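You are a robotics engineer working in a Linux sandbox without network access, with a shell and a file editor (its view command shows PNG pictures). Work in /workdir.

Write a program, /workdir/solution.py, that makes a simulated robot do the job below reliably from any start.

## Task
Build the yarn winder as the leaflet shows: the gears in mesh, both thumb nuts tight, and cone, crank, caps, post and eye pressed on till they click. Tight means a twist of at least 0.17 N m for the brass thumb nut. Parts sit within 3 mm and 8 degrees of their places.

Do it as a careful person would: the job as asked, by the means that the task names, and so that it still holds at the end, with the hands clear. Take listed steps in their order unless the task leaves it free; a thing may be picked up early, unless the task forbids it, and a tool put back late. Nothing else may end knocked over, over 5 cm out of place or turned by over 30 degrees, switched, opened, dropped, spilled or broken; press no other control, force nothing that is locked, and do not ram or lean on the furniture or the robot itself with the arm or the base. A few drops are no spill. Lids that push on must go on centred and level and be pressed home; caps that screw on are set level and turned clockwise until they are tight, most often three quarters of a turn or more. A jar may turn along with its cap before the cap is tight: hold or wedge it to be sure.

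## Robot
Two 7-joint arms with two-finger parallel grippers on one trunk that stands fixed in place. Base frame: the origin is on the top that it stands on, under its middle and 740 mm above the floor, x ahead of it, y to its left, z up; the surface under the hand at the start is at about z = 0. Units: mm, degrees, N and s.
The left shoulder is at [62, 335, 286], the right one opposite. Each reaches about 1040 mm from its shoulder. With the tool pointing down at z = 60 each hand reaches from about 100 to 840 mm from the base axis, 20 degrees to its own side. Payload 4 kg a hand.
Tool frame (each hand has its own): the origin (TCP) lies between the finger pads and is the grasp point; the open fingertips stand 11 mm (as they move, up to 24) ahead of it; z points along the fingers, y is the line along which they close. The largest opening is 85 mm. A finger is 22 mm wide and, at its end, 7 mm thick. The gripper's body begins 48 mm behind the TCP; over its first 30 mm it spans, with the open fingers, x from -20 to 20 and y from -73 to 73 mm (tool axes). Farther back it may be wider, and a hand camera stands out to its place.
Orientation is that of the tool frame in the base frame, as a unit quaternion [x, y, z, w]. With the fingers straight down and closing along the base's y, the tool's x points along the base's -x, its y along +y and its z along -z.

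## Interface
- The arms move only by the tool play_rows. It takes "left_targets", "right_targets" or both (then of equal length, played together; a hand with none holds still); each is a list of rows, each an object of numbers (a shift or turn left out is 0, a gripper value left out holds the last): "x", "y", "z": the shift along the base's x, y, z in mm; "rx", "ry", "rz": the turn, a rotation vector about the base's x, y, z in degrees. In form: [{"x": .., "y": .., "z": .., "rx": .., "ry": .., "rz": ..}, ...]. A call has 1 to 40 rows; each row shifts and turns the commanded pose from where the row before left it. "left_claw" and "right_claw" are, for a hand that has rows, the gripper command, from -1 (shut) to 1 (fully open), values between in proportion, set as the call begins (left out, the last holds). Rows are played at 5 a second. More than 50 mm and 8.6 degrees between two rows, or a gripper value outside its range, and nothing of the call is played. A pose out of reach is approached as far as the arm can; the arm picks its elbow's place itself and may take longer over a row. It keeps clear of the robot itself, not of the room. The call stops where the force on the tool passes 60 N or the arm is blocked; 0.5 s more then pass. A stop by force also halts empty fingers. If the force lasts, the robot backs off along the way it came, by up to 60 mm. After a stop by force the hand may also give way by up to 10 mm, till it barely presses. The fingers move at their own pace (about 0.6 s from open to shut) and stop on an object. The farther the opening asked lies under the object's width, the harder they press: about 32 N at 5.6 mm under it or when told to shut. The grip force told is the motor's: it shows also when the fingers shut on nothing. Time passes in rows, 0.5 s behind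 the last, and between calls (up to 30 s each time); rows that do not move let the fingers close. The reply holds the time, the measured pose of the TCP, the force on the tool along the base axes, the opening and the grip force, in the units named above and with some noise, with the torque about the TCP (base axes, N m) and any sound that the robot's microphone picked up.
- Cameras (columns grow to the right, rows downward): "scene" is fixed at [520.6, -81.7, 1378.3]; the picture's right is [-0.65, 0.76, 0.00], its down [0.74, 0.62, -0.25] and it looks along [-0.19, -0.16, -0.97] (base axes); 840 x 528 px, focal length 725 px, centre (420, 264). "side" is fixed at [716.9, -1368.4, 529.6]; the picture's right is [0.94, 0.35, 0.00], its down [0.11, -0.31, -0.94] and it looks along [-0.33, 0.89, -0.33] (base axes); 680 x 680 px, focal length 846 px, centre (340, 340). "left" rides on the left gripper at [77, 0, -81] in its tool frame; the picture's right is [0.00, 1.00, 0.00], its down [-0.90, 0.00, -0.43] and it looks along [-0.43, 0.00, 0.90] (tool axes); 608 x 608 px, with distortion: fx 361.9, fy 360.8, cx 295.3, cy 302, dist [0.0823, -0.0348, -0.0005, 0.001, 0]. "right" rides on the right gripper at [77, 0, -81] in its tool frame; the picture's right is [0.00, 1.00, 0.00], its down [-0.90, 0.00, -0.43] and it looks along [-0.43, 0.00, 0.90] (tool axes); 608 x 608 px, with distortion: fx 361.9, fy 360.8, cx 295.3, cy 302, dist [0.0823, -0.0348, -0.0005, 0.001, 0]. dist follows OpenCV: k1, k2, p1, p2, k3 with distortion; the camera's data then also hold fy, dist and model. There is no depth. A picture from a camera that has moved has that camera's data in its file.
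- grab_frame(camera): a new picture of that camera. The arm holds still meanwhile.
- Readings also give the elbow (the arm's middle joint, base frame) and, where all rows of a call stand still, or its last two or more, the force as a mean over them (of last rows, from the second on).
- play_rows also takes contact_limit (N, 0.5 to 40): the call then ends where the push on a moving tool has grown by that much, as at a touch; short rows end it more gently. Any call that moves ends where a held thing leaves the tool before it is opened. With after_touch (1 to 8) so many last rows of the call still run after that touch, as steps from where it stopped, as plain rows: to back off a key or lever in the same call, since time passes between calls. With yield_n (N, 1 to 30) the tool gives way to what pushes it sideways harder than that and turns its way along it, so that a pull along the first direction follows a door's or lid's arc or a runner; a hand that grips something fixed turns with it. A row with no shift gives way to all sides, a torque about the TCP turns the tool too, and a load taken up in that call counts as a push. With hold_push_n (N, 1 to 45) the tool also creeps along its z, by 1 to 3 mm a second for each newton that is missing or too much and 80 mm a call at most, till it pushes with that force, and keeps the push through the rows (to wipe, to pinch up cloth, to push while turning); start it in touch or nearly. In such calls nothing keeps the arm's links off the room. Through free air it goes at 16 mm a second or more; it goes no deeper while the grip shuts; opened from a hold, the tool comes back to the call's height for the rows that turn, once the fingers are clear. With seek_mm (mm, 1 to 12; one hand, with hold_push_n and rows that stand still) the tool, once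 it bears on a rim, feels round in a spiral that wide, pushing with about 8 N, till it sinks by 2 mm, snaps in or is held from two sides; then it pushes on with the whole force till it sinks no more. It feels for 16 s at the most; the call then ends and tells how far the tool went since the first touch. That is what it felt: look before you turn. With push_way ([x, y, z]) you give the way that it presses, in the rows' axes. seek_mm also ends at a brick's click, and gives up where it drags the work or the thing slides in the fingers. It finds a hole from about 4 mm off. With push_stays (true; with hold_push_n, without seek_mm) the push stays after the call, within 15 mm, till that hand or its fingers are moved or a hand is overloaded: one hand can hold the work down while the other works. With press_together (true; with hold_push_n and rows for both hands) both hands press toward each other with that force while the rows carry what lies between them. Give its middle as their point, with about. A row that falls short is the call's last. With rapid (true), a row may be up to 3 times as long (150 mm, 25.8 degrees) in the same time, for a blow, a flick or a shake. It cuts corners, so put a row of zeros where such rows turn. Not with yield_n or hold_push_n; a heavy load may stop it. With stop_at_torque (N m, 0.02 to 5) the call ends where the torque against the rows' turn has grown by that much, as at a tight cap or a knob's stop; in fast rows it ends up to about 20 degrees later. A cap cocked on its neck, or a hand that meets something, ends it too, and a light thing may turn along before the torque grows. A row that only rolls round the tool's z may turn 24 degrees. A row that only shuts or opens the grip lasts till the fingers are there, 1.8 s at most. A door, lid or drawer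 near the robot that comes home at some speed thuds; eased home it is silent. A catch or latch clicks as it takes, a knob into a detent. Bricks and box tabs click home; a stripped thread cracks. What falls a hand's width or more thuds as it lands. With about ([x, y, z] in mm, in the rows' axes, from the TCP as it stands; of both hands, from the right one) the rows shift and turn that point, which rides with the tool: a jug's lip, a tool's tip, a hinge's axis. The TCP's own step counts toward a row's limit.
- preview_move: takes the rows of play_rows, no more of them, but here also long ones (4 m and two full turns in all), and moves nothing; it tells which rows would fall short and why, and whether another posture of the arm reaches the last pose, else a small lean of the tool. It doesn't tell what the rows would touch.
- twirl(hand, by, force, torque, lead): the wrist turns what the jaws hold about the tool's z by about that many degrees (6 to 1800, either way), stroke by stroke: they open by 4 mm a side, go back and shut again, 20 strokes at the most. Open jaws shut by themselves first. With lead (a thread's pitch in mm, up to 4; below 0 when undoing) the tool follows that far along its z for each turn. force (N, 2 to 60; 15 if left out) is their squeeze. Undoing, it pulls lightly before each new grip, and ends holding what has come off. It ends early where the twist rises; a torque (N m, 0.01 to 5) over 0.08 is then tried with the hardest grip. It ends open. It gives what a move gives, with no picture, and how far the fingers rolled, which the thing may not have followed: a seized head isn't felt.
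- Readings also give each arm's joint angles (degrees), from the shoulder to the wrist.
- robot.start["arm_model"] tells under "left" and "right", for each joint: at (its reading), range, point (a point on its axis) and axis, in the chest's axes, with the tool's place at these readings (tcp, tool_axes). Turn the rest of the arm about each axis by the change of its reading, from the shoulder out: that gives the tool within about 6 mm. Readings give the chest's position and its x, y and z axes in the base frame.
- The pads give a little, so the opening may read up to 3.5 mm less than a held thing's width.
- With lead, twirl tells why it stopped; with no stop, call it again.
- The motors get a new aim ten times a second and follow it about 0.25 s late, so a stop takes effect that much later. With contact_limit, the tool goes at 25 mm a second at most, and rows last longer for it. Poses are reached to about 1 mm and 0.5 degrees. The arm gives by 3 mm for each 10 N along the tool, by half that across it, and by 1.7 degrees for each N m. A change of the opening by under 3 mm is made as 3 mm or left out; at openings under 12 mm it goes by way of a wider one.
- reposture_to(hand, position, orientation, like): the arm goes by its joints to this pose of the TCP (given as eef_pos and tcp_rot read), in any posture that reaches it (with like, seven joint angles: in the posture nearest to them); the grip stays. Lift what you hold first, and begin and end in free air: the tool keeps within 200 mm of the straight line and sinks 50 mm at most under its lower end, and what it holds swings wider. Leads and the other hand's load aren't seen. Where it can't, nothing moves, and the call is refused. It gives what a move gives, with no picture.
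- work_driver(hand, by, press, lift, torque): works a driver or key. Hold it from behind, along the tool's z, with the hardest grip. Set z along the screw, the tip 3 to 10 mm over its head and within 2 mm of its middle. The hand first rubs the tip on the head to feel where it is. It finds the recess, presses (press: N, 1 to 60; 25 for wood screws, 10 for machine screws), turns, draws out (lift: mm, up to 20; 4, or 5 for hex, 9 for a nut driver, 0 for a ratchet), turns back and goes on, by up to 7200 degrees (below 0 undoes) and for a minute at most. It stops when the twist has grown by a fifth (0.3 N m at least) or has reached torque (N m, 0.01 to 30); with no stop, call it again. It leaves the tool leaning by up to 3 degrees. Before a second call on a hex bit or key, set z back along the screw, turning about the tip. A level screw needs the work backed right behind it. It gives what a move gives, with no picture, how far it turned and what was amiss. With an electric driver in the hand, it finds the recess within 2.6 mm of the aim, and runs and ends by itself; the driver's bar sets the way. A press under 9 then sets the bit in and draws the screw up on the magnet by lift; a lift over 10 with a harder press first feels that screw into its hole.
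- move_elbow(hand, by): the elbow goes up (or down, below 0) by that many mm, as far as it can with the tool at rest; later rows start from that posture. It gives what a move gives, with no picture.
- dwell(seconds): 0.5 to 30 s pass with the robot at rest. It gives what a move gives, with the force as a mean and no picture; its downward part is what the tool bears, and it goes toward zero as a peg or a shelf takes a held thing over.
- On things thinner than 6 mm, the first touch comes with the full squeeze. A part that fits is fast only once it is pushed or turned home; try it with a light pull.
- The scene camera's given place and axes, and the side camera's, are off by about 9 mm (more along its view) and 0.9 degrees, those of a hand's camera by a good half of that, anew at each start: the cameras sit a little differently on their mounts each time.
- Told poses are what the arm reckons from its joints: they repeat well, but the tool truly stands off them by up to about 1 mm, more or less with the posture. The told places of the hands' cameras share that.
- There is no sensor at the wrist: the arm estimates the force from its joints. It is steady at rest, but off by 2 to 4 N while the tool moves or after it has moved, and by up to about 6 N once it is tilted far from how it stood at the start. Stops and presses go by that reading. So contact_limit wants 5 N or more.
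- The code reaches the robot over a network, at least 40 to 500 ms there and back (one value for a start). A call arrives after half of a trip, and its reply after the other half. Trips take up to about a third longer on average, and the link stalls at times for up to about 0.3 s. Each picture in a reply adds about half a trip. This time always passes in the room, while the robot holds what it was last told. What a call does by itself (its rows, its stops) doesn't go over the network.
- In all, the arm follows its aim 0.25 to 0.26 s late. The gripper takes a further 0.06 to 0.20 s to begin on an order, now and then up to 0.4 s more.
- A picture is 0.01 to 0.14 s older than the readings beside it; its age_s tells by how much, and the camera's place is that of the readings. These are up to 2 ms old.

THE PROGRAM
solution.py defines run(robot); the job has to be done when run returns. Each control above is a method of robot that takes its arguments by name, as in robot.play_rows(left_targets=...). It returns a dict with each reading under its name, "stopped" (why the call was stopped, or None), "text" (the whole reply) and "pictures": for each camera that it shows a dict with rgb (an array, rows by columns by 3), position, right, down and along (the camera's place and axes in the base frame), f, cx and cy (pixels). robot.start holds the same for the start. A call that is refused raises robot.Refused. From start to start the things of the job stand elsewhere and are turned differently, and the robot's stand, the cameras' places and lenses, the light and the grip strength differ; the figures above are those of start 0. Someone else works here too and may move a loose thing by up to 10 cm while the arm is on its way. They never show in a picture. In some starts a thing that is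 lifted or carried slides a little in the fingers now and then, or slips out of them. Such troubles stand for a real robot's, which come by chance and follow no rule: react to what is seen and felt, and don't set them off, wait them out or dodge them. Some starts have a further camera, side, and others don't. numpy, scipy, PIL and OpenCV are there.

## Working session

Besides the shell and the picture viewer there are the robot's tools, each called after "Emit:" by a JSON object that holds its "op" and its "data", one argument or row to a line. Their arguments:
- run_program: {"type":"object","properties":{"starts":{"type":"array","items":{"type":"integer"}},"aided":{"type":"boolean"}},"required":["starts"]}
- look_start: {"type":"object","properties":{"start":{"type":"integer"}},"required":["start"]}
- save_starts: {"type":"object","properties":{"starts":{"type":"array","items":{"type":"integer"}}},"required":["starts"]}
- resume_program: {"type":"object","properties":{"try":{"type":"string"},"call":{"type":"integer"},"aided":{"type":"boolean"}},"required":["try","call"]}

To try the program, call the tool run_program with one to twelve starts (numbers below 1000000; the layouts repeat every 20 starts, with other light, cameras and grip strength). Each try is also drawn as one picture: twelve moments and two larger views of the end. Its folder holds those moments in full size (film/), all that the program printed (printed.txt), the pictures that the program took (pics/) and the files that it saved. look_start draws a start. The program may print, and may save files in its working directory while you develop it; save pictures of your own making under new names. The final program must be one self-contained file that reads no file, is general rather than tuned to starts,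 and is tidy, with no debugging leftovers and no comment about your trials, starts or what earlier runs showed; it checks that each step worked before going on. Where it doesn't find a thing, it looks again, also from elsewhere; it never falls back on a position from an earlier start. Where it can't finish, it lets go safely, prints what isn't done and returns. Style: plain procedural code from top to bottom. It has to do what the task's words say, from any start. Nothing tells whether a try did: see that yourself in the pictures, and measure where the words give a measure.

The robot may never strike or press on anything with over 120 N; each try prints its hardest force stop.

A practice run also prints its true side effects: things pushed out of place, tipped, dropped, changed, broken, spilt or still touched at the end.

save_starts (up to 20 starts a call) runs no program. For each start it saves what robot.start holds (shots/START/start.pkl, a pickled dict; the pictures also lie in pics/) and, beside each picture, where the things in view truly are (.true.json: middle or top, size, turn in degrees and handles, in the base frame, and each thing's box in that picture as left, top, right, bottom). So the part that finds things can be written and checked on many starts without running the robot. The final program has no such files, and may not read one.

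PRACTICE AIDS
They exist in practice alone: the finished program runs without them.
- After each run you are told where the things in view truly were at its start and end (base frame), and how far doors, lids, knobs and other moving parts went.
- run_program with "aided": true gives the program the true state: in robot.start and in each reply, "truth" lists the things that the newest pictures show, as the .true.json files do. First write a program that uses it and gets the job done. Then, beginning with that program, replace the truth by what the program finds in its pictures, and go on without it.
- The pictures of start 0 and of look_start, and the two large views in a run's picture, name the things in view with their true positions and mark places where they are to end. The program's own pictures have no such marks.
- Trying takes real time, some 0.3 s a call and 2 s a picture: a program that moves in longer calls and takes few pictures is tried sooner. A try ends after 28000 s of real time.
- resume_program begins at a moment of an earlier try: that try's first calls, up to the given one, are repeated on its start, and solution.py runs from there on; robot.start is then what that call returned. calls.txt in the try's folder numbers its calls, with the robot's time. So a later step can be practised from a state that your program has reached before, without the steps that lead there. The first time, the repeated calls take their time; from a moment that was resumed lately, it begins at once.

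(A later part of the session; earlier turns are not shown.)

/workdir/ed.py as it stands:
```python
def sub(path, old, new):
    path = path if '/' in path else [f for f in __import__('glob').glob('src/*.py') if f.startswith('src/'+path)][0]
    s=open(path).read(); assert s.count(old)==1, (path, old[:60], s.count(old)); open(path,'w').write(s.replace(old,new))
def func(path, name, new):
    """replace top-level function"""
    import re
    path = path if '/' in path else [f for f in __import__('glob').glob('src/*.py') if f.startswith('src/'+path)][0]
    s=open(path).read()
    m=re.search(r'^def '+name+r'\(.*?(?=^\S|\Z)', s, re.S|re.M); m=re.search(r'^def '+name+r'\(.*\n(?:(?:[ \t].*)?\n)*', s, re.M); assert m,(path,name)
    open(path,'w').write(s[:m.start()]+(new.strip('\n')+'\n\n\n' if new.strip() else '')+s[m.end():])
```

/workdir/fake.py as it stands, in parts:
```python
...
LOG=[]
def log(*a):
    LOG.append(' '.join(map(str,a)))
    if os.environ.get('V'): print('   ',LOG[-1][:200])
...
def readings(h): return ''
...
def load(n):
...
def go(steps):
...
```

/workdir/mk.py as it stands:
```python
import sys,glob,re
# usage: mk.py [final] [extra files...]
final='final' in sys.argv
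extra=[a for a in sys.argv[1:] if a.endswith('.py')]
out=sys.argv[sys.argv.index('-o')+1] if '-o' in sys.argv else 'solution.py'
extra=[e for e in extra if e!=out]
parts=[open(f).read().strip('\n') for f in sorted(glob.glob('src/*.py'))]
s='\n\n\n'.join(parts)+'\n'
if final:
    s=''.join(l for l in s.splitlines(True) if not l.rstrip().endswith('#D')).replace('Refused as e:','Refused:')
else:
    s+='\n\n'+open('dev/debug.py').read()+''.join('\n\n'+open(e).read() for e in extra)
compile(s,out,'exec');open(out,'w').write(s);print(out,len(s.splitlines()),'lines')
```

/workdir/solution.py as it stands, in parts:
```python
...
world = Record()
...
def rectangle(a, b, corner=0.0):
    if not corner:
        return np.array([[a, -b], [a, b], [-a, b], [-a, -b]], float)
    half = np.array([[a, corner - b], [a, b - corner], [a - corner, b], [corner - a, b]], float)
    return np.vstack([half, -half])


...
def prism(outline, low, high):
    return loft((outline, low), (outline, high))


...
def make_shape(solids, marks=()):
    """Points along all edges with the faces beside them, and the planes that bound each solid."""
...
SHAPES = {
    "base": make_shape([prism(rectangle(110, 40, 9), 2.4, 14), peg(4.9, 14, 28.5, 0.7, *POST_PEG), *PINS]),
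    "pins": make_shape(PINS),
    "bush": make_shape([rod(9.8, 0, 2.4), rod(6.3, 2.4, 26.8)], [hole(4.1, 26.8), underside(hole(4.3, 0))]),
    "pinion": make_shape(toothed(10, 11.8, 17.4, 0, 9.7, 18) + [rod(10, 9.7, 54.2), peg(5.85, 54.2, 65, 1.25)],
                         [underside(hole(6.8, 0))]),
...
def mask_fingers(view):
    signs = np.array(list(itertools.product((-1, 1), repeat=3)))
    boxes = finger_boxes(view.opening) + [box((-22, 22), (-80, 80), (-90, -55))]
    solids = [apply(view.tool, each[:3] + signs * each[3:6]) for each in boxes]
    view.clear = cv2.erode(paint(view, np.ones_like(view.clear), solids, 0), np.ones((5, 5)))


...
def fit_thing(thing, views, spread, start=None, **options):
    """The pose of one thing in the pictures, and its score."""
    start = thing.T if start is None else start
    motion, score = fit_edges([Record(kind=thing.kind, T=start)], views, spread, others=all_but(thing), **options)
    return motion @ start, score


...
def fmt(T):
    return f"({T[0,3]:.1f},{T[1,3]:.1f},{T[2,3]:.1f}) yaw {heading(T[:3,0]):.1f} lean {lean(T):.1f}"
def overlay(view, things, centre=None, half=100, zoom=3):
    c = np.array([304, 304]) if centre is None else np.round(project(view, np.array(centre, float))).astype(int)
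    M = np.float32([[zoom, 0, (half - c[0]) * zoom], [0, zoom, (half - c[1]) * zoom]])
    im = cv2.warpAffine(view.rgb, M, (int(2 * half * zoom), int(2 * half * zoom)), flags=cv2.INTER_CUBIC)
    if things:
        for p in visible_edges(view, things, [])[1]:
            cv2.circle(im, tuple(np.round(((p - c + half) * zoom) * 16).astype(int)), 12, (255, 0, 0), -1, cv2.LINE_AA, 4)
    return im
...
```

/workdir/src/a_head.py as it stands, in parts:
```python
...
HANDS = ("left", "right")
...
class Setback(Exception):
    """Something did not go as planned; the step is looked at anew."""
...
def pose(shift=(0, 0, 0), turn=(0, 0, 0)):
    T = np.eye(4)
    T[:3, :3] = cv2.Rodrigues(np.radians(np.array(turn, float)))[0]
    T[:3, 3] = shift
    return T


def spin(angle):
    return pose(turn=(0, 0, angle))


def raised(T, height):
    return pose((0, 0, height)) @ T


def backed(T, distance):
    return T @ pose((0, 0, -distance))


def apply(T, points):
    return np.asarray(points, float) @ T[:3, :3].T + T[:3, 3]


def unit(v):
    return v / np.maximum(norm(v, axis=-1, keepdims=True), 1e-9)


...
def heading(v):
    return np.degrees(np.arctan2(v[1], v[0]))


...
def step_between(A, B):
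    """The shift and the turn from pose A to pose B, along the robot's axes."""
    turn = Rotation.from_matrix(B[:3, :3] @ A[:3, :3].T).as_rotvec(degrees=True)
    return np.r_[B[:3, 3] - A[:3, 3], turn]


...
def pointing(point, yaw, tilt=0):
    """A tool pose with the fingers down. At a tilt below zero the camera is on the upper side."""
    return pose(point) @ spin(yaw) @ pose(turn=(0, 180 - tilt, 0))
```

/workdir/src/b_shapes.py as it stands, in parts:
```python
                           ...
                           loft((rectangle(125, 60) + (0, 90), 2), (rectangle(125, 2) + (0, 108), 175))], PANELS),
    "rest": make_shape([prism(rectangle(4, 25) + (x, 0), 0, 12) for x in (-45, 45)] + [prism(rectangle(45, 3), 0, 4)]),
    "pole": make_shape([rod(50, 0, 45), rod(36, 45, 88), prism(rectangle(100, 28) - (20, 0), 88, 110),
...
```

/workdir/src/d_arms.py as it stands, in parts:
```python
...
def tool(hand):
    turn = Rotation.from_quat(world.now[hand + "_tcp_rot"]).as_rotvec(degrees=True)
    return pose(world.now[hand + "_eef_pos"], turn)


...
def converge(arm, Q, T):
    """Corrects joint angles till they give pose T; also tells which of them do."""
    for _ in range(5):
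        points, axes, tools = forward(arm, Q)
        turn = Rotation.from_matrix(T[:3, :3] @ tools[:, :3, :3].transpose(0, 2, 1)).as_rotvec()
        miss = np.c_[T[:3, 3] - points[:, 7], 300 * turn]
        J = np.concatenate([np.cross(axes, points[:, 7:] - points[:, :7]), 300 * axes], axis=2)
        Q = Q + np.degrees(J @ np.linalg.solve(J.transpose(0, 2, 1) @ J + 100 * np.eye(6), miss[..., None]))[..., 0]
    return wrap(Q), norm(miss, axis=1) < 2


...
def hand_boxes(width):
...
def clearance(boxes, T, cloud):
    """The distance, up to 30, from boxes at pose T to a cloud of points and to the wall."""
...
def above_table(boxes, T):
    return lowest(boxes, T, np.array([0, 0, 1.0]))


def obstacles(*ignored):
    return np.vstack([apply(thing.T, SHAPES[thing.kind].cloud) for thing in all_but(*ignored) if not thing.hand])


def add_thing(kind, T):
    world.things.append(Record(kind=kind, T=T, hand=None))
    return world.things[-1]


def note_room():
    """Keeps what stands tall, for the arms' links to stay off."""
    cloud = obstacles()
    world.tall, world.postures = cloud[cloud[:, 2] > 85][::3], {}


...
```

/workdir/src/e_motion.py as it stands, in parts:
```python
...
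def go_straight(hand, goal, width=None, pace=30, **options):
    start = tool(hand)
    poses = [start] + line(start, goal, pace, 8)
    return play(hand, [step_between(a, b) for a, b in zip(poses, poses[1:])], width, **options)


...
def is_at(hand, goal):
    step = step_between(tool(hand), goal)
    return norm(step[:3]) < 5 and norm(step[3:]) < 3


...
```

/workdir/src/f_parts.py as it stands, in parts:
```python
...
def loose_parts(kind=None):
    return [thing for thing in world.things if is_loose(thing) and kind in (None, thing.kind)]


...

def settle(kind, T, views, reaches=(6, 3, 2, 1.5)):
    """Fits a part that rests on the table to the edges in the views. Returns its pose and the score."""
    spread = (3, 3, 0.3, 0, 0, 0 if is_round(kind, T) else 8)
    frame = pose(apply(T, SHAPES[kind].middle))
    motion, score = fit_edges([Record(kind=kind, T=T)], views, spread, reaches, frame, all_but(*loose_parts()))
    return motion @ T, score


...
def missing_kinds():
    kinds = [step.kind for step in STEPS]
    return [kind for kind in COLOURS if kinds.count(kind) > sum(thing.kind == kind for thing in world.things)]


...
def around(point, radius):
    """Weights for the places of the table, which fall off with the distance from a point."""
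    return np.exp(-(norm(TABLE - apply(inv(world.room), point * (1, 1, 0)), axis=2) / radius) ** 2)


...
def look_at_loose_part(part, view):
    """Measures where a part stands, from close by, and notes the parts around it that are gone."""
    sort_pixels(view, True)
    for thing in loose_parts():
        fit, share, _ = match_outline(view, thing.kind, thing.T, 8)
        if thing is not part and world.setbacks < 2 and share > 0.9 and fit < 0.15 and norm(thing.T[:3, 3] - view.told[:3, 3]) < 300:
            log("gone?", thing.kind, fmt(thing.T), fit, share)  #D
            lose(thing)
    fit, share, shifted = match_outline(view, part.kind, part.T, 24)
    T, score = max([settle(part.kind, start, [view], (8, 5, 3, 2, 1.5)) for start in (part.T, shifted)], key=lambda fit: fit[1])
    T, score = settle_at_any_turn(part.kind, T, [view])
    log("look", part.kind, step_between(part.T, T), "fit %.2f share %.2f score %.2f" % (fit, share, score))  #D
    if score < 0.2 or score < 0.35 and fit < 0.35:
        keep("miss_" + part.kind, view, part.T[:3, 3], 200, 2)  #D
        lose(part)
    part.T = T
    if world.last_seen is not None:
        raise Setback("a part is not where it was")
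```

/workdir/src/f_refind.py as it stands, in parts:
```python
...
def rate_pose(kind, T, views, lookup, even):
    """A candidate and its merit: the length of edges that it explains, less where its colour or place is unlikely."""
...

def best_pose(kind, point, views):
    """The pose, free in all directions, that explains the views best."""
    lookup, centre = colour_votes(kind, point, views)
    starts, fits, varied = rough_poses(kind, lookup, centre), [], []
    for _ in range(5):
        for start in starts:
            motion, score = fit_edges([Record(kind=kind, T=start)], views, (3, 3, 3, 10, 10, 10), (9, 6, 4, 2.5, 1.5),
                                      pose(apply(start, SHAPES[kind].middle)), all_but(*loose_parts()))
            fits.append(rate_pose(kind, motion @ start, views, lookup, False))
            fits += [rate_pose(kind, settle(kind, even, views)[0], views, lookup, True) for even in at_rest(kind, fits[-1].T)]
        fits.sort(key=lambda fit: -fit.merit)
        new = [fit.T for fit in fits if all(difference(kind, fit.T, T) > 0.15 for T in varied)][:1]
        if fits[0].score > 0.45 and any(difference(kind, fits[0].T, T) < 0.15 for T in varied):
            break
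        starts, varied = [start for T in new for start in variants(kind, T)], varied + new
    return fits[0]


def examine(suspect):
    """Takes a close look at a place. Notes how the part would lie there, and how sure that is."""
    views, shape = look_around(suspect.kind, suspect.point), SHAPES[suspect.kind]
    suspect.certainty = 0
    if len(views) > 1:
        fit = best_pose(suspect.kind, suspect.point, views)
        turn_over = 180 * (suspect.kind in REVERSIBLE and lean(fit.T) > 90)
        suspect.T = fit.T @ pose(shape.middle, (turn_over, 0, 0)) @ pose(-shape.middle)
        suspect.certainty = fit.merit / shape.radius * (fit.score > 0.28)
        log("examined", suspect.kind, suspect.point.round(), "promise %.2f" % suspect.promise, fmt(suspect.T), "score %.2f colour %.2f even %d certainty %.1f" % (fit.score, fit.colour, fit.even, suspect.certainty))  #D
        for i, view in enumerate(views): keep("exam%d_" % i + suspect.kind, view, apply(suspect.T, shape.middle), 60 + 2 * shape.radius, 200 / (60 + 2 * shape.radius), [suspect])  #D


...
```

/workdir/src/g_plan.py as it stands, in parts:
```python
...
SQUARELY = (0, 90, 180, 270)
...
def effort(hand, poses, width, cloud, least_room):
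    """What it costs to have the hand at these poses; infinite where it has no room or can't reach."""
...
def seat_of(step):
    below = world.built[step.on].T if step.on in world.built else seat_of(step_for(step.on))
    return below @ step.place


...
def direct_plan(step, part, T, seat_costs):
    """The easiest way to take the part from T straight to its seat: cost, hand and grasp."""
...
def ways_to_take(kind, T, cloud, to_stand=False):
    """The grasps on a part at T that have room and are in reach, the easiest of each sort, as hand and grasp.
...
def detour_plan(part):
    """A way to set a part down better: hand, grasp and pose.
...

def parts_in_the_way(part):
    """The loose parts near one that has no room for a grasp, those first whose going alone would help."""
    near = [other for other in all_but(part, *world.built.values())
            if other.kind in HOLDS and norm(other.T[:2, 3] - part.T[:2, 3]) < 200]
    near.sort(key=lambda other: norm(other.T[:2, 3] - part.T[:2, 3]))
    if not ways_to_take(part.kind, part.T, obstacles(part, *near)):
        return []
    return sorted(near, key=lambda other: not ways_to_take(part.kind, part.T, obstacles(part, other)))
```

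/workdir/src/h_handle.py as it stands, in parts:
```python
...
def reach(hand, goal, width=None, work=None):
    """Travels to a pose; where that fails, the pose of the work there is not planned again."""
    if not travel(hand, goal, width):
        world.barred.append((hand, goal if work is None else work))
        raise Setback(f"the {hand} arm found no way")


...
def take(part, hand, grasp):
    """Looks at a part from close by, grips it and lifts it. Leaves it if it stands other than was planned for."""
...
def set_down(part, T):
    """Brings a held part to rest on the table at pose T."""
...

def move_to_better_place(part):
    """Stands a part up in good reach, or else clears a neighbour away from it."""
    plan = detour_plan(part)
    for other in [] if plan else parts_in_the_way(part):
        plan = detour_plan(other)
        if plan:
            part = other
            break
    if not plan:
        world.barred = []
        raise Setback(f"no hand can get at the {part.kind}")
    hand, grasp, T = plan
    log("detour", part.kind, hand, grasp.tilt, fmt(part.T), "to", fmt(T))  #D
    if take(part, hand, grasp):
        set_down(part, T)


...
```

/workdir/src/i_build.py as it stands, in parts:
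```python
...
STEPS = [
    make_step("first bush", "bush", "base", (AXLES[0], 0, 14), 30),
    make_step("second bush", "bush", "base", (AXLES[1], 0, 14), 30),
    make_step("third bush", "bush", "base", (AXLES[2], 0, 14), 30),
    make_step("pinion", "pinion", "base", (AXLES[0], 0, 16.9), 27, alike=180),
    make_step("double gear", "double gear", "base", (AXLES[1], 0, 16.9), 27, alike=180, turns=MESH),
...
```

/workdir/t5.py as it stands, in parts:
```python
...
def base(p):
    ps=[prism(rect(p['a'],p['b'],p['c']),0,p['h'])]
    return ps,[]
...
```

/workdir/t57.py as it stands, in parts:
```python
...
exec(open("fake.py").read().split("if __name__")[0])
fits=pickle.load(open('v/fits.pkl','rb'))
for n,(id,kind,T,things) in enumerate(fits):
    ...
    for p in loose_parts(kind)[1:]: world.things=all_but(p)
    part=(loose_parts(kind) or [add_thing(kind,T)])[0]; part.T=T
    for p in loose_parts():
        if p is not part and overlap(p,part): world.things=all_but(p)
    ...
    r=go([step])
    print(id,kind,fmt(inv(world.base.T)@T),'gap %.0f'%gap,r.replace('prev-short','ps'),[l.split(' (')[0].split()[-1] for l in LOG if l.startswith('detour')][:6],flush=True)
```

View /workdir/v/b.png

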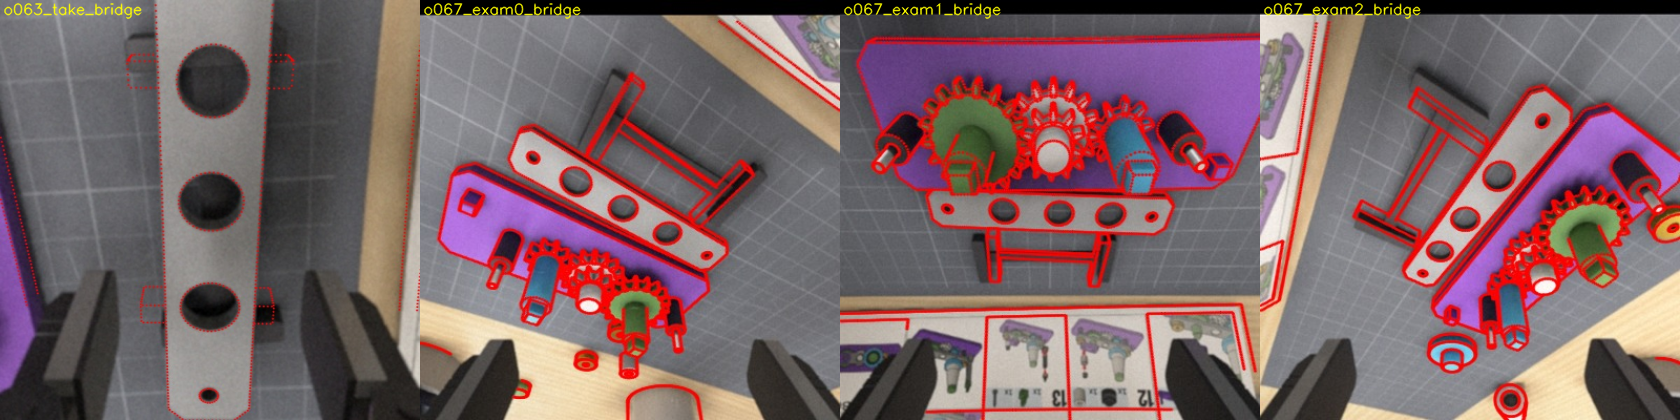

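```bash
cd /workdir && python3 - <<'E'
import json,glob
d=json.load(open(sorted(glob.glob('shots/9/pics/*scene*.true.json'))[0]))
for e in (d if isinstance(d,list) else d.get('things',d)): print(e)
E
cat > t60.py <<'E'
import pickle,sys
exec(open('solution.py').read())
S=pickle.load(open('runs/028_start49/shots.pkl','rb'))
st=pickle.load(open('runs/028_start49/state_bridge_1.pkl','rb'))
vars(world).update(st)
views=[]
for s in S[64:67]:
    v=Record(**s); v.size=np.array(v.rgb.shape[1::-1]); v.lab=cv2.cvtColor(cv2.GaussianBlur(np.float32(v.rgb)/255,(0,0),0.6),cv2.COLOR_RGB2Lab); v.clear=np.ones(v.rgb.shape[:2],np.uint8); mask_fingers(v); views.append(v)
rest=[t for t in world.things if t.kind=='rest'][0]
print(fmt(inv(world.base.T)@rest.T))
out=[]
for X in (50,52,54,56,58):
  for hx in (3,4,5):
    for hy in (22,25,28):
        SHAPES['rest']=make_shape([prism(rectangle(hx, hy) + (x, 0), 0, 12) for x in (-X, X)])
        T,s=fit_thing(rest,views,(3,3,0.1,0,0,2),reaches=(8,5,3,2,1.5))
        out.append((round(s,3),X,hx,hy,fmt(inv(rest.T)@T),T))
out.sort(key=lambda o:-o[0])
for o in out[:6]: print(o[:5])
s,X,hx,hy,_,T=out[0]; SHAPES['rest']=make_shape([prism(rectangle(hx, hy) + (x, 0), 0, 12) for x in (-X, X)]); rest.T=T
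for v in views: v.rgb=np.uint8(255*(v.rgb/255)**0.55)
cv2.imwrite('v/a.png',np.hstack([overlay(v,[rest],T[:3,3],110,2.5) for v in views])[...,::-1])
E
python3 t60.py
```

```text
{'name': 'brass bush', 'centre': [111.0, -130.0, 14.0], 'size': [20.0, 20.0, 27.0], 'yaw': -151.0, 'tilt': 0, 'foot_top_z': [0.0, 27.0], 'box': [459, 306, 469, 317]}
{'name': 'brass bush', 'centre': [308.0, -283.0, 14.0], 'size': [20.0, 20.0, 27.0], 'yaw': -174.0, 'tilt': 0, 'foot_top_z': [0.0, 27.0], 'box': [432, 201, 440, 213]}
{'name': 'brass bush', 'centre': [287.0, -359.0, 14.0], 'size': [20.0, 20.0, 27.0], 'yaw': -106.0, 'tilt': 0, 'foot_top_z': [0.0, 27.0], 'box': [459, 184, 468, 195]}
{'name': 'blue pinion', 'centre': [207.0, -294.0, 33.0], 'size': [34.0, 35.0, 65.0], 'yaw': -26.0, 'tilt': 0, 'foot_top_z': [0.0, 65.0], 'box': [467, 216, 482, 238]}
{'name': 'white double gear', 'centre': [264.0, 181.0, 19.0], 'size': [53.0, 53.0, 37.0], 'yaw': 180.0, 'tilt': 0, 'foot_top_z': [0.0, 37.0], 'box': [296, 369, 324, 396]}
{'name': 'green drive gear', 'centre': [209.0, -374.0, 33.0], 'size': [59.0, 58.0, 65.0], 'yaw': 135.0, 'tilt': 0, 'foot_top_z': [0.0, 65.0], 'box': [482, 191, 509, 215]}
{'name': 'black spacer', 'centre': [349.0, -251.0, 16.0], 'size': [16.0, 16.0, 32.0], 'yaw': 109.0, 'tilt': 0, 'foot_top_z': [0.0, 32.0], 'box': [410, 199, 417, 212]}
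{'name': 'black spacer', 'centre': [335.0, -333.0, 16.0], 'size': [16.0, 16.0, 32.0], 'yaw': 152.0, 'tilt': 0, 'foot_top_z': [0.0, 32.0], 'box': [437, 178, 444, 191]}
{'name': 'grey bridge plate', 'centre': [379.0, -115.0, 16.0], 'size': [180.0, 32.0, 8.0], 'yaw': -94.0, 'tilt': 0, 'foot_top_z': [12.0, 20.0], 'box': [331, 211, 396, 273]}
{'name': 'white crank grip', 'centre': [146.0, -221.0, 12.0], 'size': [20.0, 20.0, 24.0], 'yaw': -33.0, 'tilt': 0, 'foot_top_z': [0.0, 24.0], 'box': [472, 263, 482, 276]}
{'name': 'blue platter', 'centre': [249.0, 68.0, 14.0], 'size': [56.0, 56.0, 27.0], 'yaw': -111.0, 'tilt': 0, 'foot_top_z': [0.0, 27.0], 'box': [339, 330, 367, 358]}
{'name': 'brass thumb nut', 'centre': [122.0, -174.0, 7.0], 'size': [25.0, 25.0, 14.0], 'yaw': 174.0, 'tilt': 0, 'foot_top_z': [0.0, 14.0], 'box': [467, 287, 479, 299]}
{'name': 'brass thumb nut', 'centre': [198.0, -180.0, 7.0], 'size': [25.0, 25.0, 14.0], 'yaw': 20.0, 'tilt': 0, 'foot_top_z': [0.0, 14.0], 'box': [440, 263, 452, 276]}
{'name': 'purple crank', 'centre': [243.0, -540.0, 12.0], 'size': [56.0, 26.0, 45.0], 'yaw': -133.0, 'tilt': 90, 'foot_top_z': [-5.0, 29.0], 'box': [510, 136, 535, 156]}
{'name': 'black end cap', 'centre': [398.0, -340.0, 7.0], 'size': [16.0, 16.0, 13.0], 'yaw': 87.0, 'tilt': 0, 'foot_top_z': [0.0, 13.0], 'box': [418, 166, 425, 174]}
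{'name': 'white yarn cone', 'centre': [106.0, 140.0, 17.0], 'size': [42.0, 42.0, 78.0], 'yaw': 132.0, 'tilt': 96, 'foot_top_z': [-8.0, 42.0], 'box': [371, 396, 393, 439]}
(10.8,109.5,0.6) yaw -3.7 lean 0.0
(np.float64(0.305), 54, 5, 22, '(1.4,2.3,-0.0) yaw 2.7 lean 0.0')
(np.float64(0.291), 54, 5, 25, '(1.5,-0.6,-0.0) yaw 2.8 lean 0.0')
(np.float64(0.274), 54, 5, 28, '(1.5,-1.4,-0.0) yaw 2.5 lean 0.0')
(np.float64(0.233), 54, 4, 22, '(1.3,1.8,-0.0) yaw 1.4 lean 0.0')
(np.float64(0.231), 54, 4, 25, '(1.5,-0.8,-0.0) yaw 1.7 lean 0.0')
(np.float64(0.223), 54, 4, 28, '(1.2,-0.0,-0.0) yaw 1.1 lean 0.0')
```

View /workdir/v/a.png

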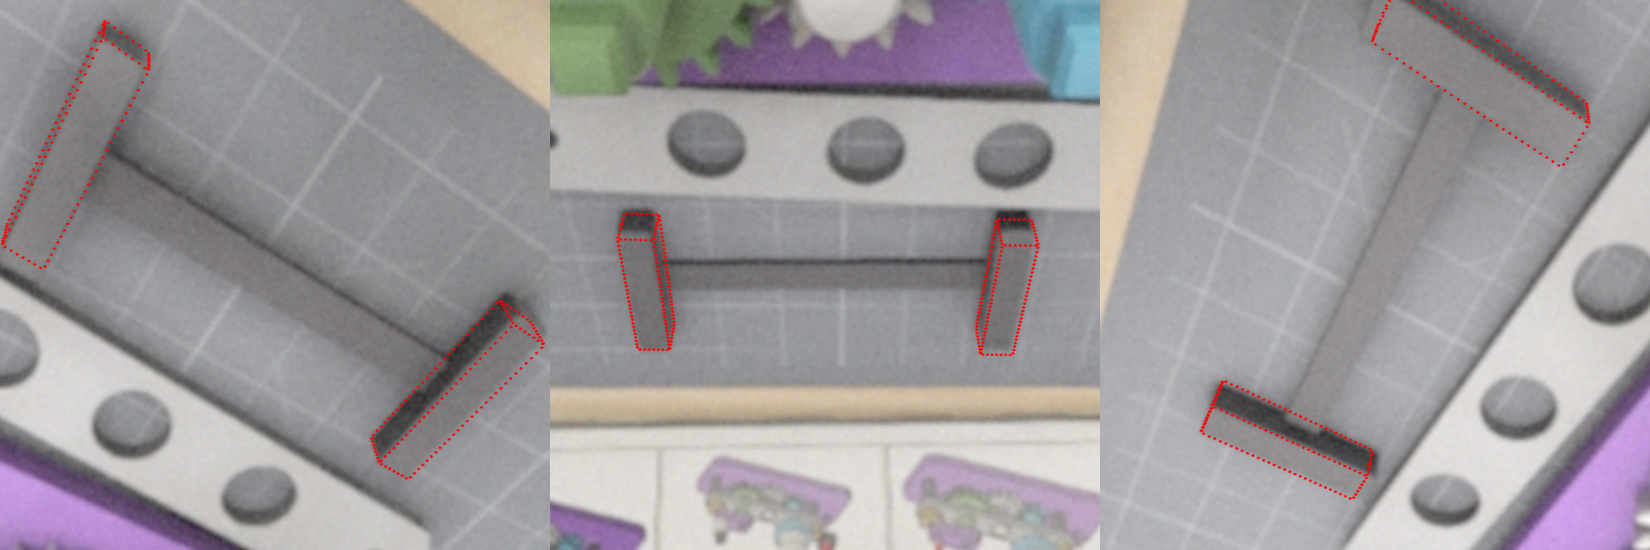

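```bash
cd /workdir && cp -r src /tmp/src_028 && cat > p1.py <<'E'
from ed import *
sub('b_', '''make_shape([prism(rectangle(4, 25) + (x, 0), 0, 12) for x in (-45, 45)] + [prism(rectangle(45, 3), 0, 4)]),''',
 '''make_shape([prism(rectangle(5, 25) + (x, 0), 0, 12) for x in (-54, 54)] + [prism(rectangle(50, 5), 0, 3)]),''')
sub('g_', '''def parts_in_the_way(part):''', '''def depth_in(kind, T, cloud):
    """How deep the points of a cloud lie inside a part at T."""
    shape = SHAPES[kind]
    outside = apply(inv(T), cloud) @ shape.planes[:, :3].T + shape.planes[:, 3]
    return -np.maximum.reduceat(outside, shape.first_plane, axis=1).min(initial=0)


def shoves(part):
    """Yields the ways to push a part along with shut fingers: cost, hand, their pose behind it, direction, free length."""
    shape, cloud, boxes = SHAPES[part.kind], obstacles(part), hand_boxes(0)
    own, centre = apply(part.T, shape.cloud), apply(part.T, shape.centroid)
    near = cloud[norm(cloud - centre, axis=1) < shape.radius + 120]
    allowed = depth_in(part.kind, part.T, near) + 2
    for angle in heading(part.T[:3, 0 if abs(part.T[2, 2]) > 0.7 else 2]) + np.arange(0, 360, 22.5):
        way, options = spin(angle)[:3, 0], []
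        for yaw, tilt in itertools.product(SQUARELY, (0, -25, 25)):
            start = pointing(centre, angle + yaw, tilt)
            start = raised(start, max(own[:, 2].min(), 0) + 3 - above_table(boxes, start))
            while clearance(boxes, start, own) < 3:
                start = pose(-2 * way) @ start
            free = 0
            while (free < 100 and clearance(boxes, pose(way * (free + 10)) @ start, cloud) > 1.5
                   and depth_in(part.kind, pose(way * (free + 10)) @ part.T, near) < allowed):
                free += 10
            for hand in HANDS if free >= 20 else ():
                cost = effort(hand, [backed(start, back) for back in (0, 20, 40, 60)], 0, cloud, 1.5) + 2 * abs(tilt)
                options += [(cost - free, hand, start, way, free)] * int(cost < np.inf)
        yield from sorted(options, key=lambda option: option[0])[:1]


def shove_plan(part):
    """The shortest push after which a part can be gripped, or else an easy one: hand, start pose and shift."""
    options, cloud = sorted(shoves(part), key=lambda option: option[0]), obstacles(part)
    for length, (_, hand, start, way, free) in itertools.product((20, 40, 60, 80, 100), options):
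        if length <= free and ways_to_take(part.kind, pose(way * length) @ part.T, cloud):
            return hand, start, way * min(length + 20, free)
    return next(((hand, start, way * min(free, 40)) for _, hand, start, way, free in options), None)


def parts_in_the_way(part):''')
func('h_', 'move_to_better_place', '''def shove(part):
    """Pushes a part that can't be gripped into the open, and looks where it has got to."""
    plan, world.barred = shove_plan(part), []
    if plan:
        hand, start, shift = plan
        log("shove", part.kind, hand, fmt(part.T), fmt(start), shift)  #D
        reach(hand, backed(start, 60), 0, start)
        go_straight(hand, start, 0, contact_limit=8)
        if is_at(hand, start):
            go_straight(hand, pose(shift) @ start, pace=5, contact_limit=7)
            part.T = pose(tool(hand)[:3, 3] - start[:3, 3]) @ part.T
        log("shoved", step_between(start, tool(hand)), readings(hand))  #D
        go_straight(hand, pose(-2 * unit(shift)) @ tool(hand))
        go_straight(hand, backed(tool(hand), 60))
    lose(part)
    raise Setback(f"the {part.kind} lay where no grip was possible")


def move_to_better_place(part):
    """Stands a part up in good reach, or else clears a neighbour away from it, or else shoves it."""
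    plan = detour_plan(part)
    for other in [] if plan else parts_in_the_way(part):
        plan = detour_plan(other)
        if plan:
            part = other
            break
    if not plan:
        return shove(part)
    hand, grasp, T = plan
    log("detour", part.kind, hand, grasp.tilt, fmt(part.T), "to", fmt(T))  #D
    if take(part, hand, grasp):
        set_down(part, T)
''')
func('h_', 'fetch', '''def is_on_winder(part):
    return np.all(np.abs(apply(inv(world.base.T) @ part.T, SHAPES[part.kind].middle)[:2]) < (120, 50))


def fetch(step):
    """Gets a part for the step into a hand that can build it in; one that has fallen on the winder goes first."""
    for _ in range(8):
        seat_costs, parts = {}, loose_parts(step.kind)
        parts = list(filter(is_on_winder, parts)) or parts
        plans = [direct_plan(step, part, part.T, seat_costs) + (part,) for part in parts]
        cost, hand, grasp, part = min(plans, key=lambda plan: plan[0])
        if cost == np.inf:
            move_to_better_place(part)
        elif take(part, hand, grasp):
            return part
    raise Setback(f"the {step.kind} could not be brought to hand")
''')
sub('f_refind', '''def best_pose(kind, point, views):''', '''def open_steps(kind):
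    """The steps whose seats are ready for a part of this kind, and may have caught one as it fell."""
    return [step for step in STEPS if step.kind == kind and step.name not in world.built and step.on in world.built]


def best_pose(kind, point, views):''')
sub('f_refind', '''    for _ in range(5):
        for start in starts:
            motion''', '''    for start in [raised(seat_of(step), height) for step in open_steps(kind) for height in range(0, int(step.entry), 4)]:
        if norm(apply(start, SHAPES[kind].middle) - point) < 40:
            T = fit_thing(Record(kind=kind, T=start), views, (0.5, 0.5, 2, 0, 0, 10))[0]
            fits.append(rate_pose(kind, T, views, lookup, True))
    for _ in range(5):
        for start in starts:
            motion''')
sub('f_refind', '''    if world.last_seen is not None:
        wanted = 0.02 * wanted + 0.2 * around(world.last_seen, 300) + around(world.last_seen, 110)
''', '''    if world.last_seen is not None:
        wanted = 0.02 * wanted + 0.2 * around(world.last_seen, 300) + around(world.last_seen, 110)
        for step in [step for kind in missing_kinds() for step in open_steps(kind)]:
            point = apply(seat_of(step), SHAPES[step.kind].middle)
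            suspects.append(Record(kind=step.kind, point=point, promise=0.1 + 0.22 * (norm((point - world.last_seen)[:2]) < 25)))
''')
sub('f_refind', '''suspect.certainty = fit.merit / shape.radius * (fit.score > 0.28)''', '''suspect.certainty = fit.merit / shape.radius * (fit.score > (0.28 if fit.colour > 0.1 else 0.38))''')
E
python3 p1.py && python3 mk.py && cat > t61.py <<'E'
"""offline: plan from a saved state: python3 t61.py runs/..state.pkl layout step"""
import sys
exec(open("fake.py").read().split("if __name__")[0])
st=pickle.load(open(sys.argv[1],'rb')); load(int(sys.argv[2])); arms=world.arms
for k in ('things','built','base','leaflet','room','wall'): setattr(world,k,st[k])
note_room()
def find_again():
    add_thing(*LOST[-1]); world.last_seen=None
LOST=[]; _lose=lose
def lose(p): LOST.append((p.kind,p.T)); _lose(p)
print(go([s for s in STEPS if s.name==sys.argv[3]]))
for l in LOG: print(l[:200])
E
OMP_NUM_THREADS=1 python3 t61.py runs/028_start49/state_bridge_1.pkl 9 bridge & OMP_NUM_THREADS=1 python3 t61.py runs/028_start51/state_bridge_1.pkl 7 bridge; wait
```

```text
solution.py 2390 lines
OK cpu 15 t 46 prev-short 0 repost 0 detours {'bridge': 1} {'bridge:the bridge lay where no grip was possible': 1}
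STEP bridge 0 call 0
shove bridge right (537.5,-273.5,-0.3) yaw -47.0 lean 0.0 (465.3,-195.9,27.5) yaw 43.0 lean 180.0 [ 40.9 -43.9   0. ]
shoved [ 40.9 -43.9  -0.    0.   -0.    0. ] 
SETBACK the bridge lay where no grip was possible
STEP bridge 1 call 16
detour bridge right 0 (578.4,-317.4,-0.3) yaw -47.0 lean 0.0 to (400.8,-526.3,0.0) yaw -20.0 lean 0.0
grip bridge right tilt 0 [-0. -0. -0.  0. -0.  0.] 
set down bridge [-0.   0.  -1.5 -0.  -0.   0. ] 
grip bridge right tilt 0 [-0. -0. -0.  0. -0.  0.] 
hover [-0. -0. 39.  0. -0.  0.] 
DEAD the bridge could not be built in cpu 98 t 118 prev-short 0 repost 0 detours {} {'bridge:the bridge lay where no grip was possible': 10, 'bridge :the bridge lay where no grip was possible': 6}
STEP bridge 0 call 0
shove bridge right (331.5,-111.4,-1.1) yaw -92.8 lean 0.0 (336.4,-9.5,27.5) yaw -2.8 lean 180.0 [ -1.9 -40.   -0. ]
shoved [ -1.9 -40.   -0.    0.   -0.    0. ] 
SETBACK the bridge lay where no grip was possible
STEP bridge 1 call 9
shove bridge right (329.5,-151.3,-1.1) yaw -92.8 lean 0.0 (334.5,-49.5,27.5) yaw -2.8 lean 180.0 [ -1.9 -40.   -0. ]
shoved [ -1.9 -40.   -0.    0.   -0.    0. ] 
SETBACK the bridge lay where no grip was possible
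STEP bridge 2 call 15
shove bridge right (327.6,-191.3,-1.1) yaw -92.8 lean 0.0 (332.5,-89.4,27.5) yaw -2.8 lean 180.0 [ -1.9 -40.   -0. ]
shoved [ -1.9 -40.   -0.    0.   -0.    0. ] 
SETBACK the bridge lay where no grip was possible
STEP bridge 3 call 21
shove bridge right (325.7,-231.2,-1.1) yaw -92.8 lean 0.0 (330.6,-129.4,27.5) yaw -2.8 lean 180.0 [ -1.9 -40.   -0. ]
shoved [ -1.9 -40.   -0.    0.   -0.    0. ] 
SETBACK the bridge lay where no grip was possible
STEP bridge 4 call 27
shove bridge right (323.7,-271.2,-1.1) yaw -92.8 lean 0.0 (318.8,-373.1,27.5) yaw -2.8 lean 180.0 [ 1.9 40.   0. ]
   posture right [ 28.  24.  49. 139. -37.  31.  48.] [-12.  19.  -3. 137.   2.  24.   5.]
shoved [ 1.9 40.  -0.   0.  -0.   0. ] 
SETBACK the bridge lay where no grip was possible
STEP bridge 5 call 33
shove bridge right (325.7,-231.2,-1.1) yaw -92.8 lean 0.0 (330.6,-129.4,27.5) yaw -2.8 lean 180.0 [ -1.9 -40.   -0. ]
shoved [ -1.9 -40.   -0.    0.   -0.    0. ] 
SETBACK the bridge lay where no grip was possible
STEP bridge 6 call 39
shove bridge right (323.7,-271.2,-1.1) yaw -92.8 lean 0.0 (318.8,-373.1,27.5) yaw -2.8 lean 180.0 [ 1.9 40.   0. ]
   posture right [ 28.  24.  49. 139. -37.  31.  48.] [-12.  19.  -3. 137.   2.  24.   5.]
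shoved [ 1.9 40.  -0.   0.  -0.   0. ] 
SETBACK the bridge lay where no grip was possible
STEP bridge 7 call 45
shove bridge right (325.7,-231.2,-1.1) yaw -92.8 lean 0.0 (330.6,-129.4,27.5) yaw -2.8 lean 180.0 [ -1.9 -40.   -0. ]
shoved [ -1.9 -40.   -0.    0.   -0.    0. ] 
SETBACK the bridge lay where no grip was possible
STEP bridge 8 call 51
shove bridge right (323.7,-271.2,-1.1) yaw -92.8 lean 0.0 (318.8,-373.1,27.5) yaw -2.8 lean 180.0 [ 1.9 40.   0. ]
   posture right [ 28.  24.  49. 139. -37.  31.  48.] [-12.  19.  -3. 137.   2.  24.   5.]
shoved [ 1.9 40.  -0.   0.  -0.   0. ] 
SETBACK the bridge lay where no grip was possible
STEP bridge 9 call 57
shove bridge right (325.7,-231.2,-1.1) yaw -92.8 lean 0.0 (330.6,-129.4,27.5) yaw -2.8 lean 180.0 [ -1.9 -40.   -0. ]
shoved [ -1.9 -40.   -0.    0.   -0.    0. ] 
SETBACK the bridge lay where no grip was possible
STEP bridge 10 call 63
shove bridge right (323.7,-271.2,-1.1) yaw -92.8 lean 0.0 (318.8,-373.1,27.5) yaw -2.8 lean 180.0 [ 1.9 40.   0. ]
   posture right [ 28.  24.  49. 139. -37.  31.  48.] [-12.  19.  -3. 137.   2.  24.   5.]
shoved [ 1.9 40.  -0.   0.  -0.   0. ] 
SETBACK the bridge lay where no grip was possible
STEP bridge 11 call 69
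shove bridge right (325.7,-231.2,-1.1) yaw -92.8 lean 0.0 (330.6,-129.4,27.5) yaw -2.8 lean 180.0 [ -1.9 -40.   -0. ]
shoved [ -1.9 -40.   -0.    0.   -0.    0. ] 
SETBACK the bridge lay where no grip was possible
STEP bridge 12 call 75
shove bridge right (323.7,-271.2,-1.1) yaw -92.8 lean 0.0 (318.8,-373.1,27.5) yaw -2.8 lean 180.0 [ 1.9 40.   0. ]
   posture right [ 28.  24.  49. 139. -37.  31.  48.] [-12.  19.  -3. 137.   2.  24.   5.]
shoved [ 1.9 40.  -0.   0.  -0.   0. ] 
SETBACK the bridge lay where no grip was possible
STEP bridge 13 call 81
shove bridge right (325.7,-231.2,-1.1) yaw -92.8 lean 0.0 (330.6,-129.4,27.5) yaw -2.8 lean 180.0 [ -1.9 -40.   -0. ]
shoved [ -1.9 -40.   -0.    0.   -0.    0. ] 
SETBACK the bridge lay where no grip was possible
STEP bridge 14 call 87
shove bridge right (323.7,-271.2,-1.1) yaw -92.8 lean 0.0 (318.8,-373.1,27.5) yaw -2.8 lean 180.0 [ 1.9 40.   0. ]
   posture right [ 28.  24.  49. 139. -37.  31.  48.] [-12.  19.  -3. 137.   2.  24.   5.]
shoved [ 1.9 40.  -0.   0.  -0.   0. ] 
SETBACK the bridge lay where no grip was possible
STEP bridge 15 call 93
shove bridge right (325.7,-231.2,-1.1) yaw -92.8 lean 0.0 (330.6,-129.4,27.5) yaw -2.8 lean 180.0 [ -1.9 -40.   -0. ]
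shoved [ -1.9 -40.   -0.    0.   -0.    0. ] 
SETBACK the bridge lay where no grip was possible
```

```bash
cd /workdir && cat > p2.py <<'E'
from ed import *
sub('f_parts', '''def settle(kind, T, views''', '''def not_below_table(kind, T):
    return raised(T, max(-apply(T, SHAPES[kind].corners)[:, 2].min(), 0))


def settle(kind, T, views''')
sub('f_parts', '''    part.T = T
    if world.last_seen is not None:''', '''    part.T = not_below_table(part.kind, T)
    if world.last_seen is not None:''')
sub('f_refind', '''suspect.T = fit.T @ pose(shape.middle, (turn_over, 0, 0)) @ pose(-shape.middle)''', '''suspect.T = not_below_table(suspect.kind, fit.T @ pose(shape.middle, (turn_over, 0, 0)) @ pose(-shape.middle))''')
E
python3 p2.py && python3 mk.py && sed -i 's/^note_room()/note_room()\nfor p in loose_parts(): p.T=not_below_table(p.kind,p.T)/' t61.py && python3 - <<'E'
s=open('t57.py').read()
if 'LOST' not in s:
    s=s.replace("fits=pickle","def find_again():\n    if LOST: add_thing(*LOST.pop())\n    world.last_seen=None\nLOST=[]; _lose=lose\ndef lose(p): LOST.append((p.kind,p.T)); _lose(p)\nfits=pickle")
    s=s.replace("part.T=T\n","part.T=not_below_table(kind,T)\n")
    s=s.replace("if l.startswith('detour')][:6]","if l.startswith('detour')][:6],[l for l in LOG if l.startswith('shove ')][:3]")
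    open('t57.py','w').write(s)
E
OMP_NUM_THREADS=1 python3 t61.py runs/028_start49/state_bridge_1.pkl 9 bridge | head -20 & OMP_NUM_THREADS=1 python3 t57.py 46.2 41.1; wait
```

```text
solution.py 2394 lines
OK cpu 27 t 54 prev-short 0 repost 0 detours {'bridge': 1} {'bridge:the bridge lay where no grip was possible': 1}
STEP bridge 0 call 0
shove bridge right (331.5,-111.4,0.0) yaw -92.8 lean 0.0 (336.6,-5.5,27.5) yaw -2.8 lean 180.0 [ -3.9 -79.9  -0. ]
shoved [ -3.9 -79.9  -0.    0.   -0.    0. ] 
SETBACK the bridge lay where no grip was possible
STEP bridge 1 call 9
detour bridge right 0 (327.6,-191.3,-0.0) yaw -92.8 lean 0.0 to (232.9,247.2,0.0) yaw 0.0 lean 0.0
   posture right [ 50.  25.  46. 137. -38.  30. 115.] [ 13.  21.  -3. 136.   2.  23.  70.]
grip bridge right tilt 0 [-0. -0. -0.  0. -0.  0.] 
set down bridge [-0.  -0.  -1.5  0.  -0.   0. ] 
grip bridge right tilt 0 [-0. -0. -0.  0. -0.  0.] 
   posture right [ 86.  22.  52. 130. -27.  39.  76.] [ 43.  17.  -3. 129.   2.  35.  43.]
hover [ 0. -0. 39.  0.  0.  0.] 
41.1 nut (-8.1,-201.8,14.4) yaw 28.9 lean 180.0 gap 1 DEAD the first nut could not be built in cpu 146 t 0 ps 0 repost 0 detours {} {'first nut:the nut lay where no grip was possible': 10, 'first nut :the nut lay where no grip was possible': 6} [] []
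46.2 spacer (-36.1,50.9,8.2) yaw -137.0 lean 90.0 gap 8 OK cpu 17 t 52 ps 0 repost 1 detours {'spacer': 1}  ['-60'] []
```

```bash
cd /workdir && python3 - <<'E'
from ed import *
sub('g_', 'itertools.product(SQUARELY, (0, -25, 25))', 'itertools.product(SQUARELY, (0, -25, -50))')
E
python3 mk.py; OMP_NUM_THREADS=1 python3 t57.py 41.1 & OMP_NUM_THREADS=1 python3 t61.py runs/028_start49/state_bridge_1.pkl 9 bridge | head -3; wait; grep -n "DROP spacer" -A3 runs/028_start44/log.txt | head -8; sed -n 265,280p runs/028_start44/calls.txt | cut -c1-150; grep "STEP bridge 1" runs/028_start49/log.txt
```

```text
solution.py 2394 lines
41.1 nut (-8.1,-201.8,14.4) yaw 28.9 lean 180.0 gap 1 DEAD the first nut could not be built in cpu 178 t 0 ps 0 repost 0 detours {} {'first nut:the nut lay where no grip was possible': 10, 'first nut :the nut lay where no grip was possible': 6} [] []
Still running in the background as job /tmp/bash_jobs.1000/2853fac9eaa5 (pid 8011).
```

```bash
sleep 1; ps aux --sort=-%cpu | head -5 | cut -c1-200; cat /tmp/bash_jobs.1000/2853fac9eaa5/stdout
```

```text
USER       PID %CPU %MEM    VSZ   RSS TTY      STAT START   TIME COMMAND
agent     8034 33.3  0.1   7112  4200 ?        R    06:06   0:00 ps aux --sort=-%cpu
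root        51  1.0  0.0      0     0 ?        S    Dec25   7:36 [kswapd0]
solution.py 2394 lines
41.1 nut (-8.1,-201.8,14.4) yaw 28.9 lean 180.0 gap 1 DEAD the first nut could not be built in cpu 178 t 0 ps 0 repost 0 detours {} {'first nut:the nut lay where no grip was possible': 10, 'first nut :the nut lay where no grip was possible': 6} [] []
```

```bash
cd /workdir && kill -- -$(cat /tmp/bash_jobs.1000/2853fac9eaa5/pid); python3 - <<'E'
from ed import *
func('g_', 'shoves', '''def shoves(part):
    """Yields the ways to push a part along with shut fingers: cost, hand, their pose behind it, direction, free length."""
    shape, cloud, boxes = SHAPES[part.kind], obstacles(part), hand_boxes(0)
    own, centre = apply(part.T, shape.cloud), apply(part.T, shape.centroid)
    near = cloud[norm(cloud - centre, axis=1) < shape.radius + 120]
    allowed = depth_in(part.kind, part.T, near) + 2
    for angle in heading(part.T[:3, 0 if abs(part.T[2, 2]) > 0.7 else 2]) + np.arange(0, 360, 22.5):
        way, options = spin(angle)[:3, 0], []
        for turn in itertools.product(range(0, 360, 45), (0, -25, -50)):
            aim = pointing(centre, angle + turn[0], turn[1])
            aim = raised(aim, max(own[:, 2].min(), 0) + 3 - above_table(boxes, aim))
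            behind = (pose(-way * back) @ aim for back in range(10, int(shape.radius) + 30, 2))
            start, free = next((T for T in behind if clearance(boxes, T, own) > 3), None), 0
            while (start is not None and free <= 100 and clearance(boxes, pose(way * free) @ start, cloud) > 1.5
                   and depth_in(part.kind, pose(way * free) @ part.T, near) < allowed):
                free += 10
            for hand in HANDS if free > 20 else ():
                cost = effort(hand, [backed(start, back) for back in (0, 20, 40, 60)], 0, cloud, 1.5)
                options += [(cost + 40 * (turn[0] % 90 > 0) - 2 * turn[1] - free, hand, start, way, free - 10)]
        yield from sorted((option for option in options if option[0] < np.inf), key=lambda option: option[0])[:1]
''')
E
python3 mk.py; OMP_NUM_THREADS=1 timeout 280 python3 t57.py 41.1 & OMP_NUM_THREADS=1 timeout 200 python3 t61.py runs/028_start49/state_bridge_1.pkl 9 bridge | head -3; wait; grep -n "DROP spacer" -A3 runs/028_start44/log.txt | head -8; sed -n 265,280p runs/028_start44/calls.txt | cut -c1-150; grep "STEP bridge 1" runs/028_start49/log.txt
```

```text
solution.py 2393 lines
OK cpu 26 t 54 prev-short 0 repost 0 detours {'bridge': 1} {'bridge:the bridge lay where no grip was possible': 1}
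STEP bridge 0 call 0
shove bridge right (331.5,-111.4,0.0) yaw -92.8 lean 0.0 (336.6,-5.5,27.5) yaw -2.8 lean 180.0 [ -3.9 -79.9  -0. ]
41.1 nut (-8.1,-201.8,14.4) yaw 28.9 lean 180.0 gap 1 DEAD the first nut could not be built in cpu 184 t 0 ps 0 repost 0 detours {} {'first nut:the nut lay where no grip was possible': 10, 'first nut :the nut lay where no grip was possible': 6} [] []
150:[781s c219 p56] DROP spacer 7 8 (-61.9,-0.1,79.2) yaw 60.1 lean 0.3
151-[783s c220 p56] SETBACK dropped
152-[791s c222 p56]    posture right [164.  30. 130. 132. -12.  48. -27.] [ 74. -10.   4. 131.  30.  53. -87.]
153-[791s c222 p57] search 0 ['spacer'] [ 370. -154.    6.]
--
558:[3144s c922 p195] DROP spacer 4 18 (-87.1,16.7,76.3) yaw -48.4 lean 1.1
559-[3146s c923 p195] SETBACK dropped
560-[3150s c925 p195]    posture right [ 17.  -8. -47. 128.  23.  49. -78.] [ 78.  -6.   6. 128.  31.  54. -90.]
265 759.4 s play_rows
266 759.7 s grab_frame
267 766.2 s preview_move
268 770.2 s play_rows
269 770.6 s grab_frame
270 772.9 s play_rows
271 775.4 s play_rows
272 776.7 s play_rows
273 778.0 s play_rows
274 778.8 s preview_move
275 781.1 s play_rows
276 783.0 s play_rows
277 786.6 s preview_move
278 791.3 s play_rows
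279 791.7 s grab_frame
280 796.1 s preview_move
[958s c268 p67] STEP bridge 1 call 335
[958s c268 p67] STEP bridge 10 call 335
[958s c268 p67] STEP bridge 11 call 335
[958s c268 p67] STEP bridge 12 call 335
[958s c268 p67] STEP bridge 13 call 335
[958s c268 p67] STEP bridge 14 call 335
[958s c268 p67] STEP bridge 15 call 335
```

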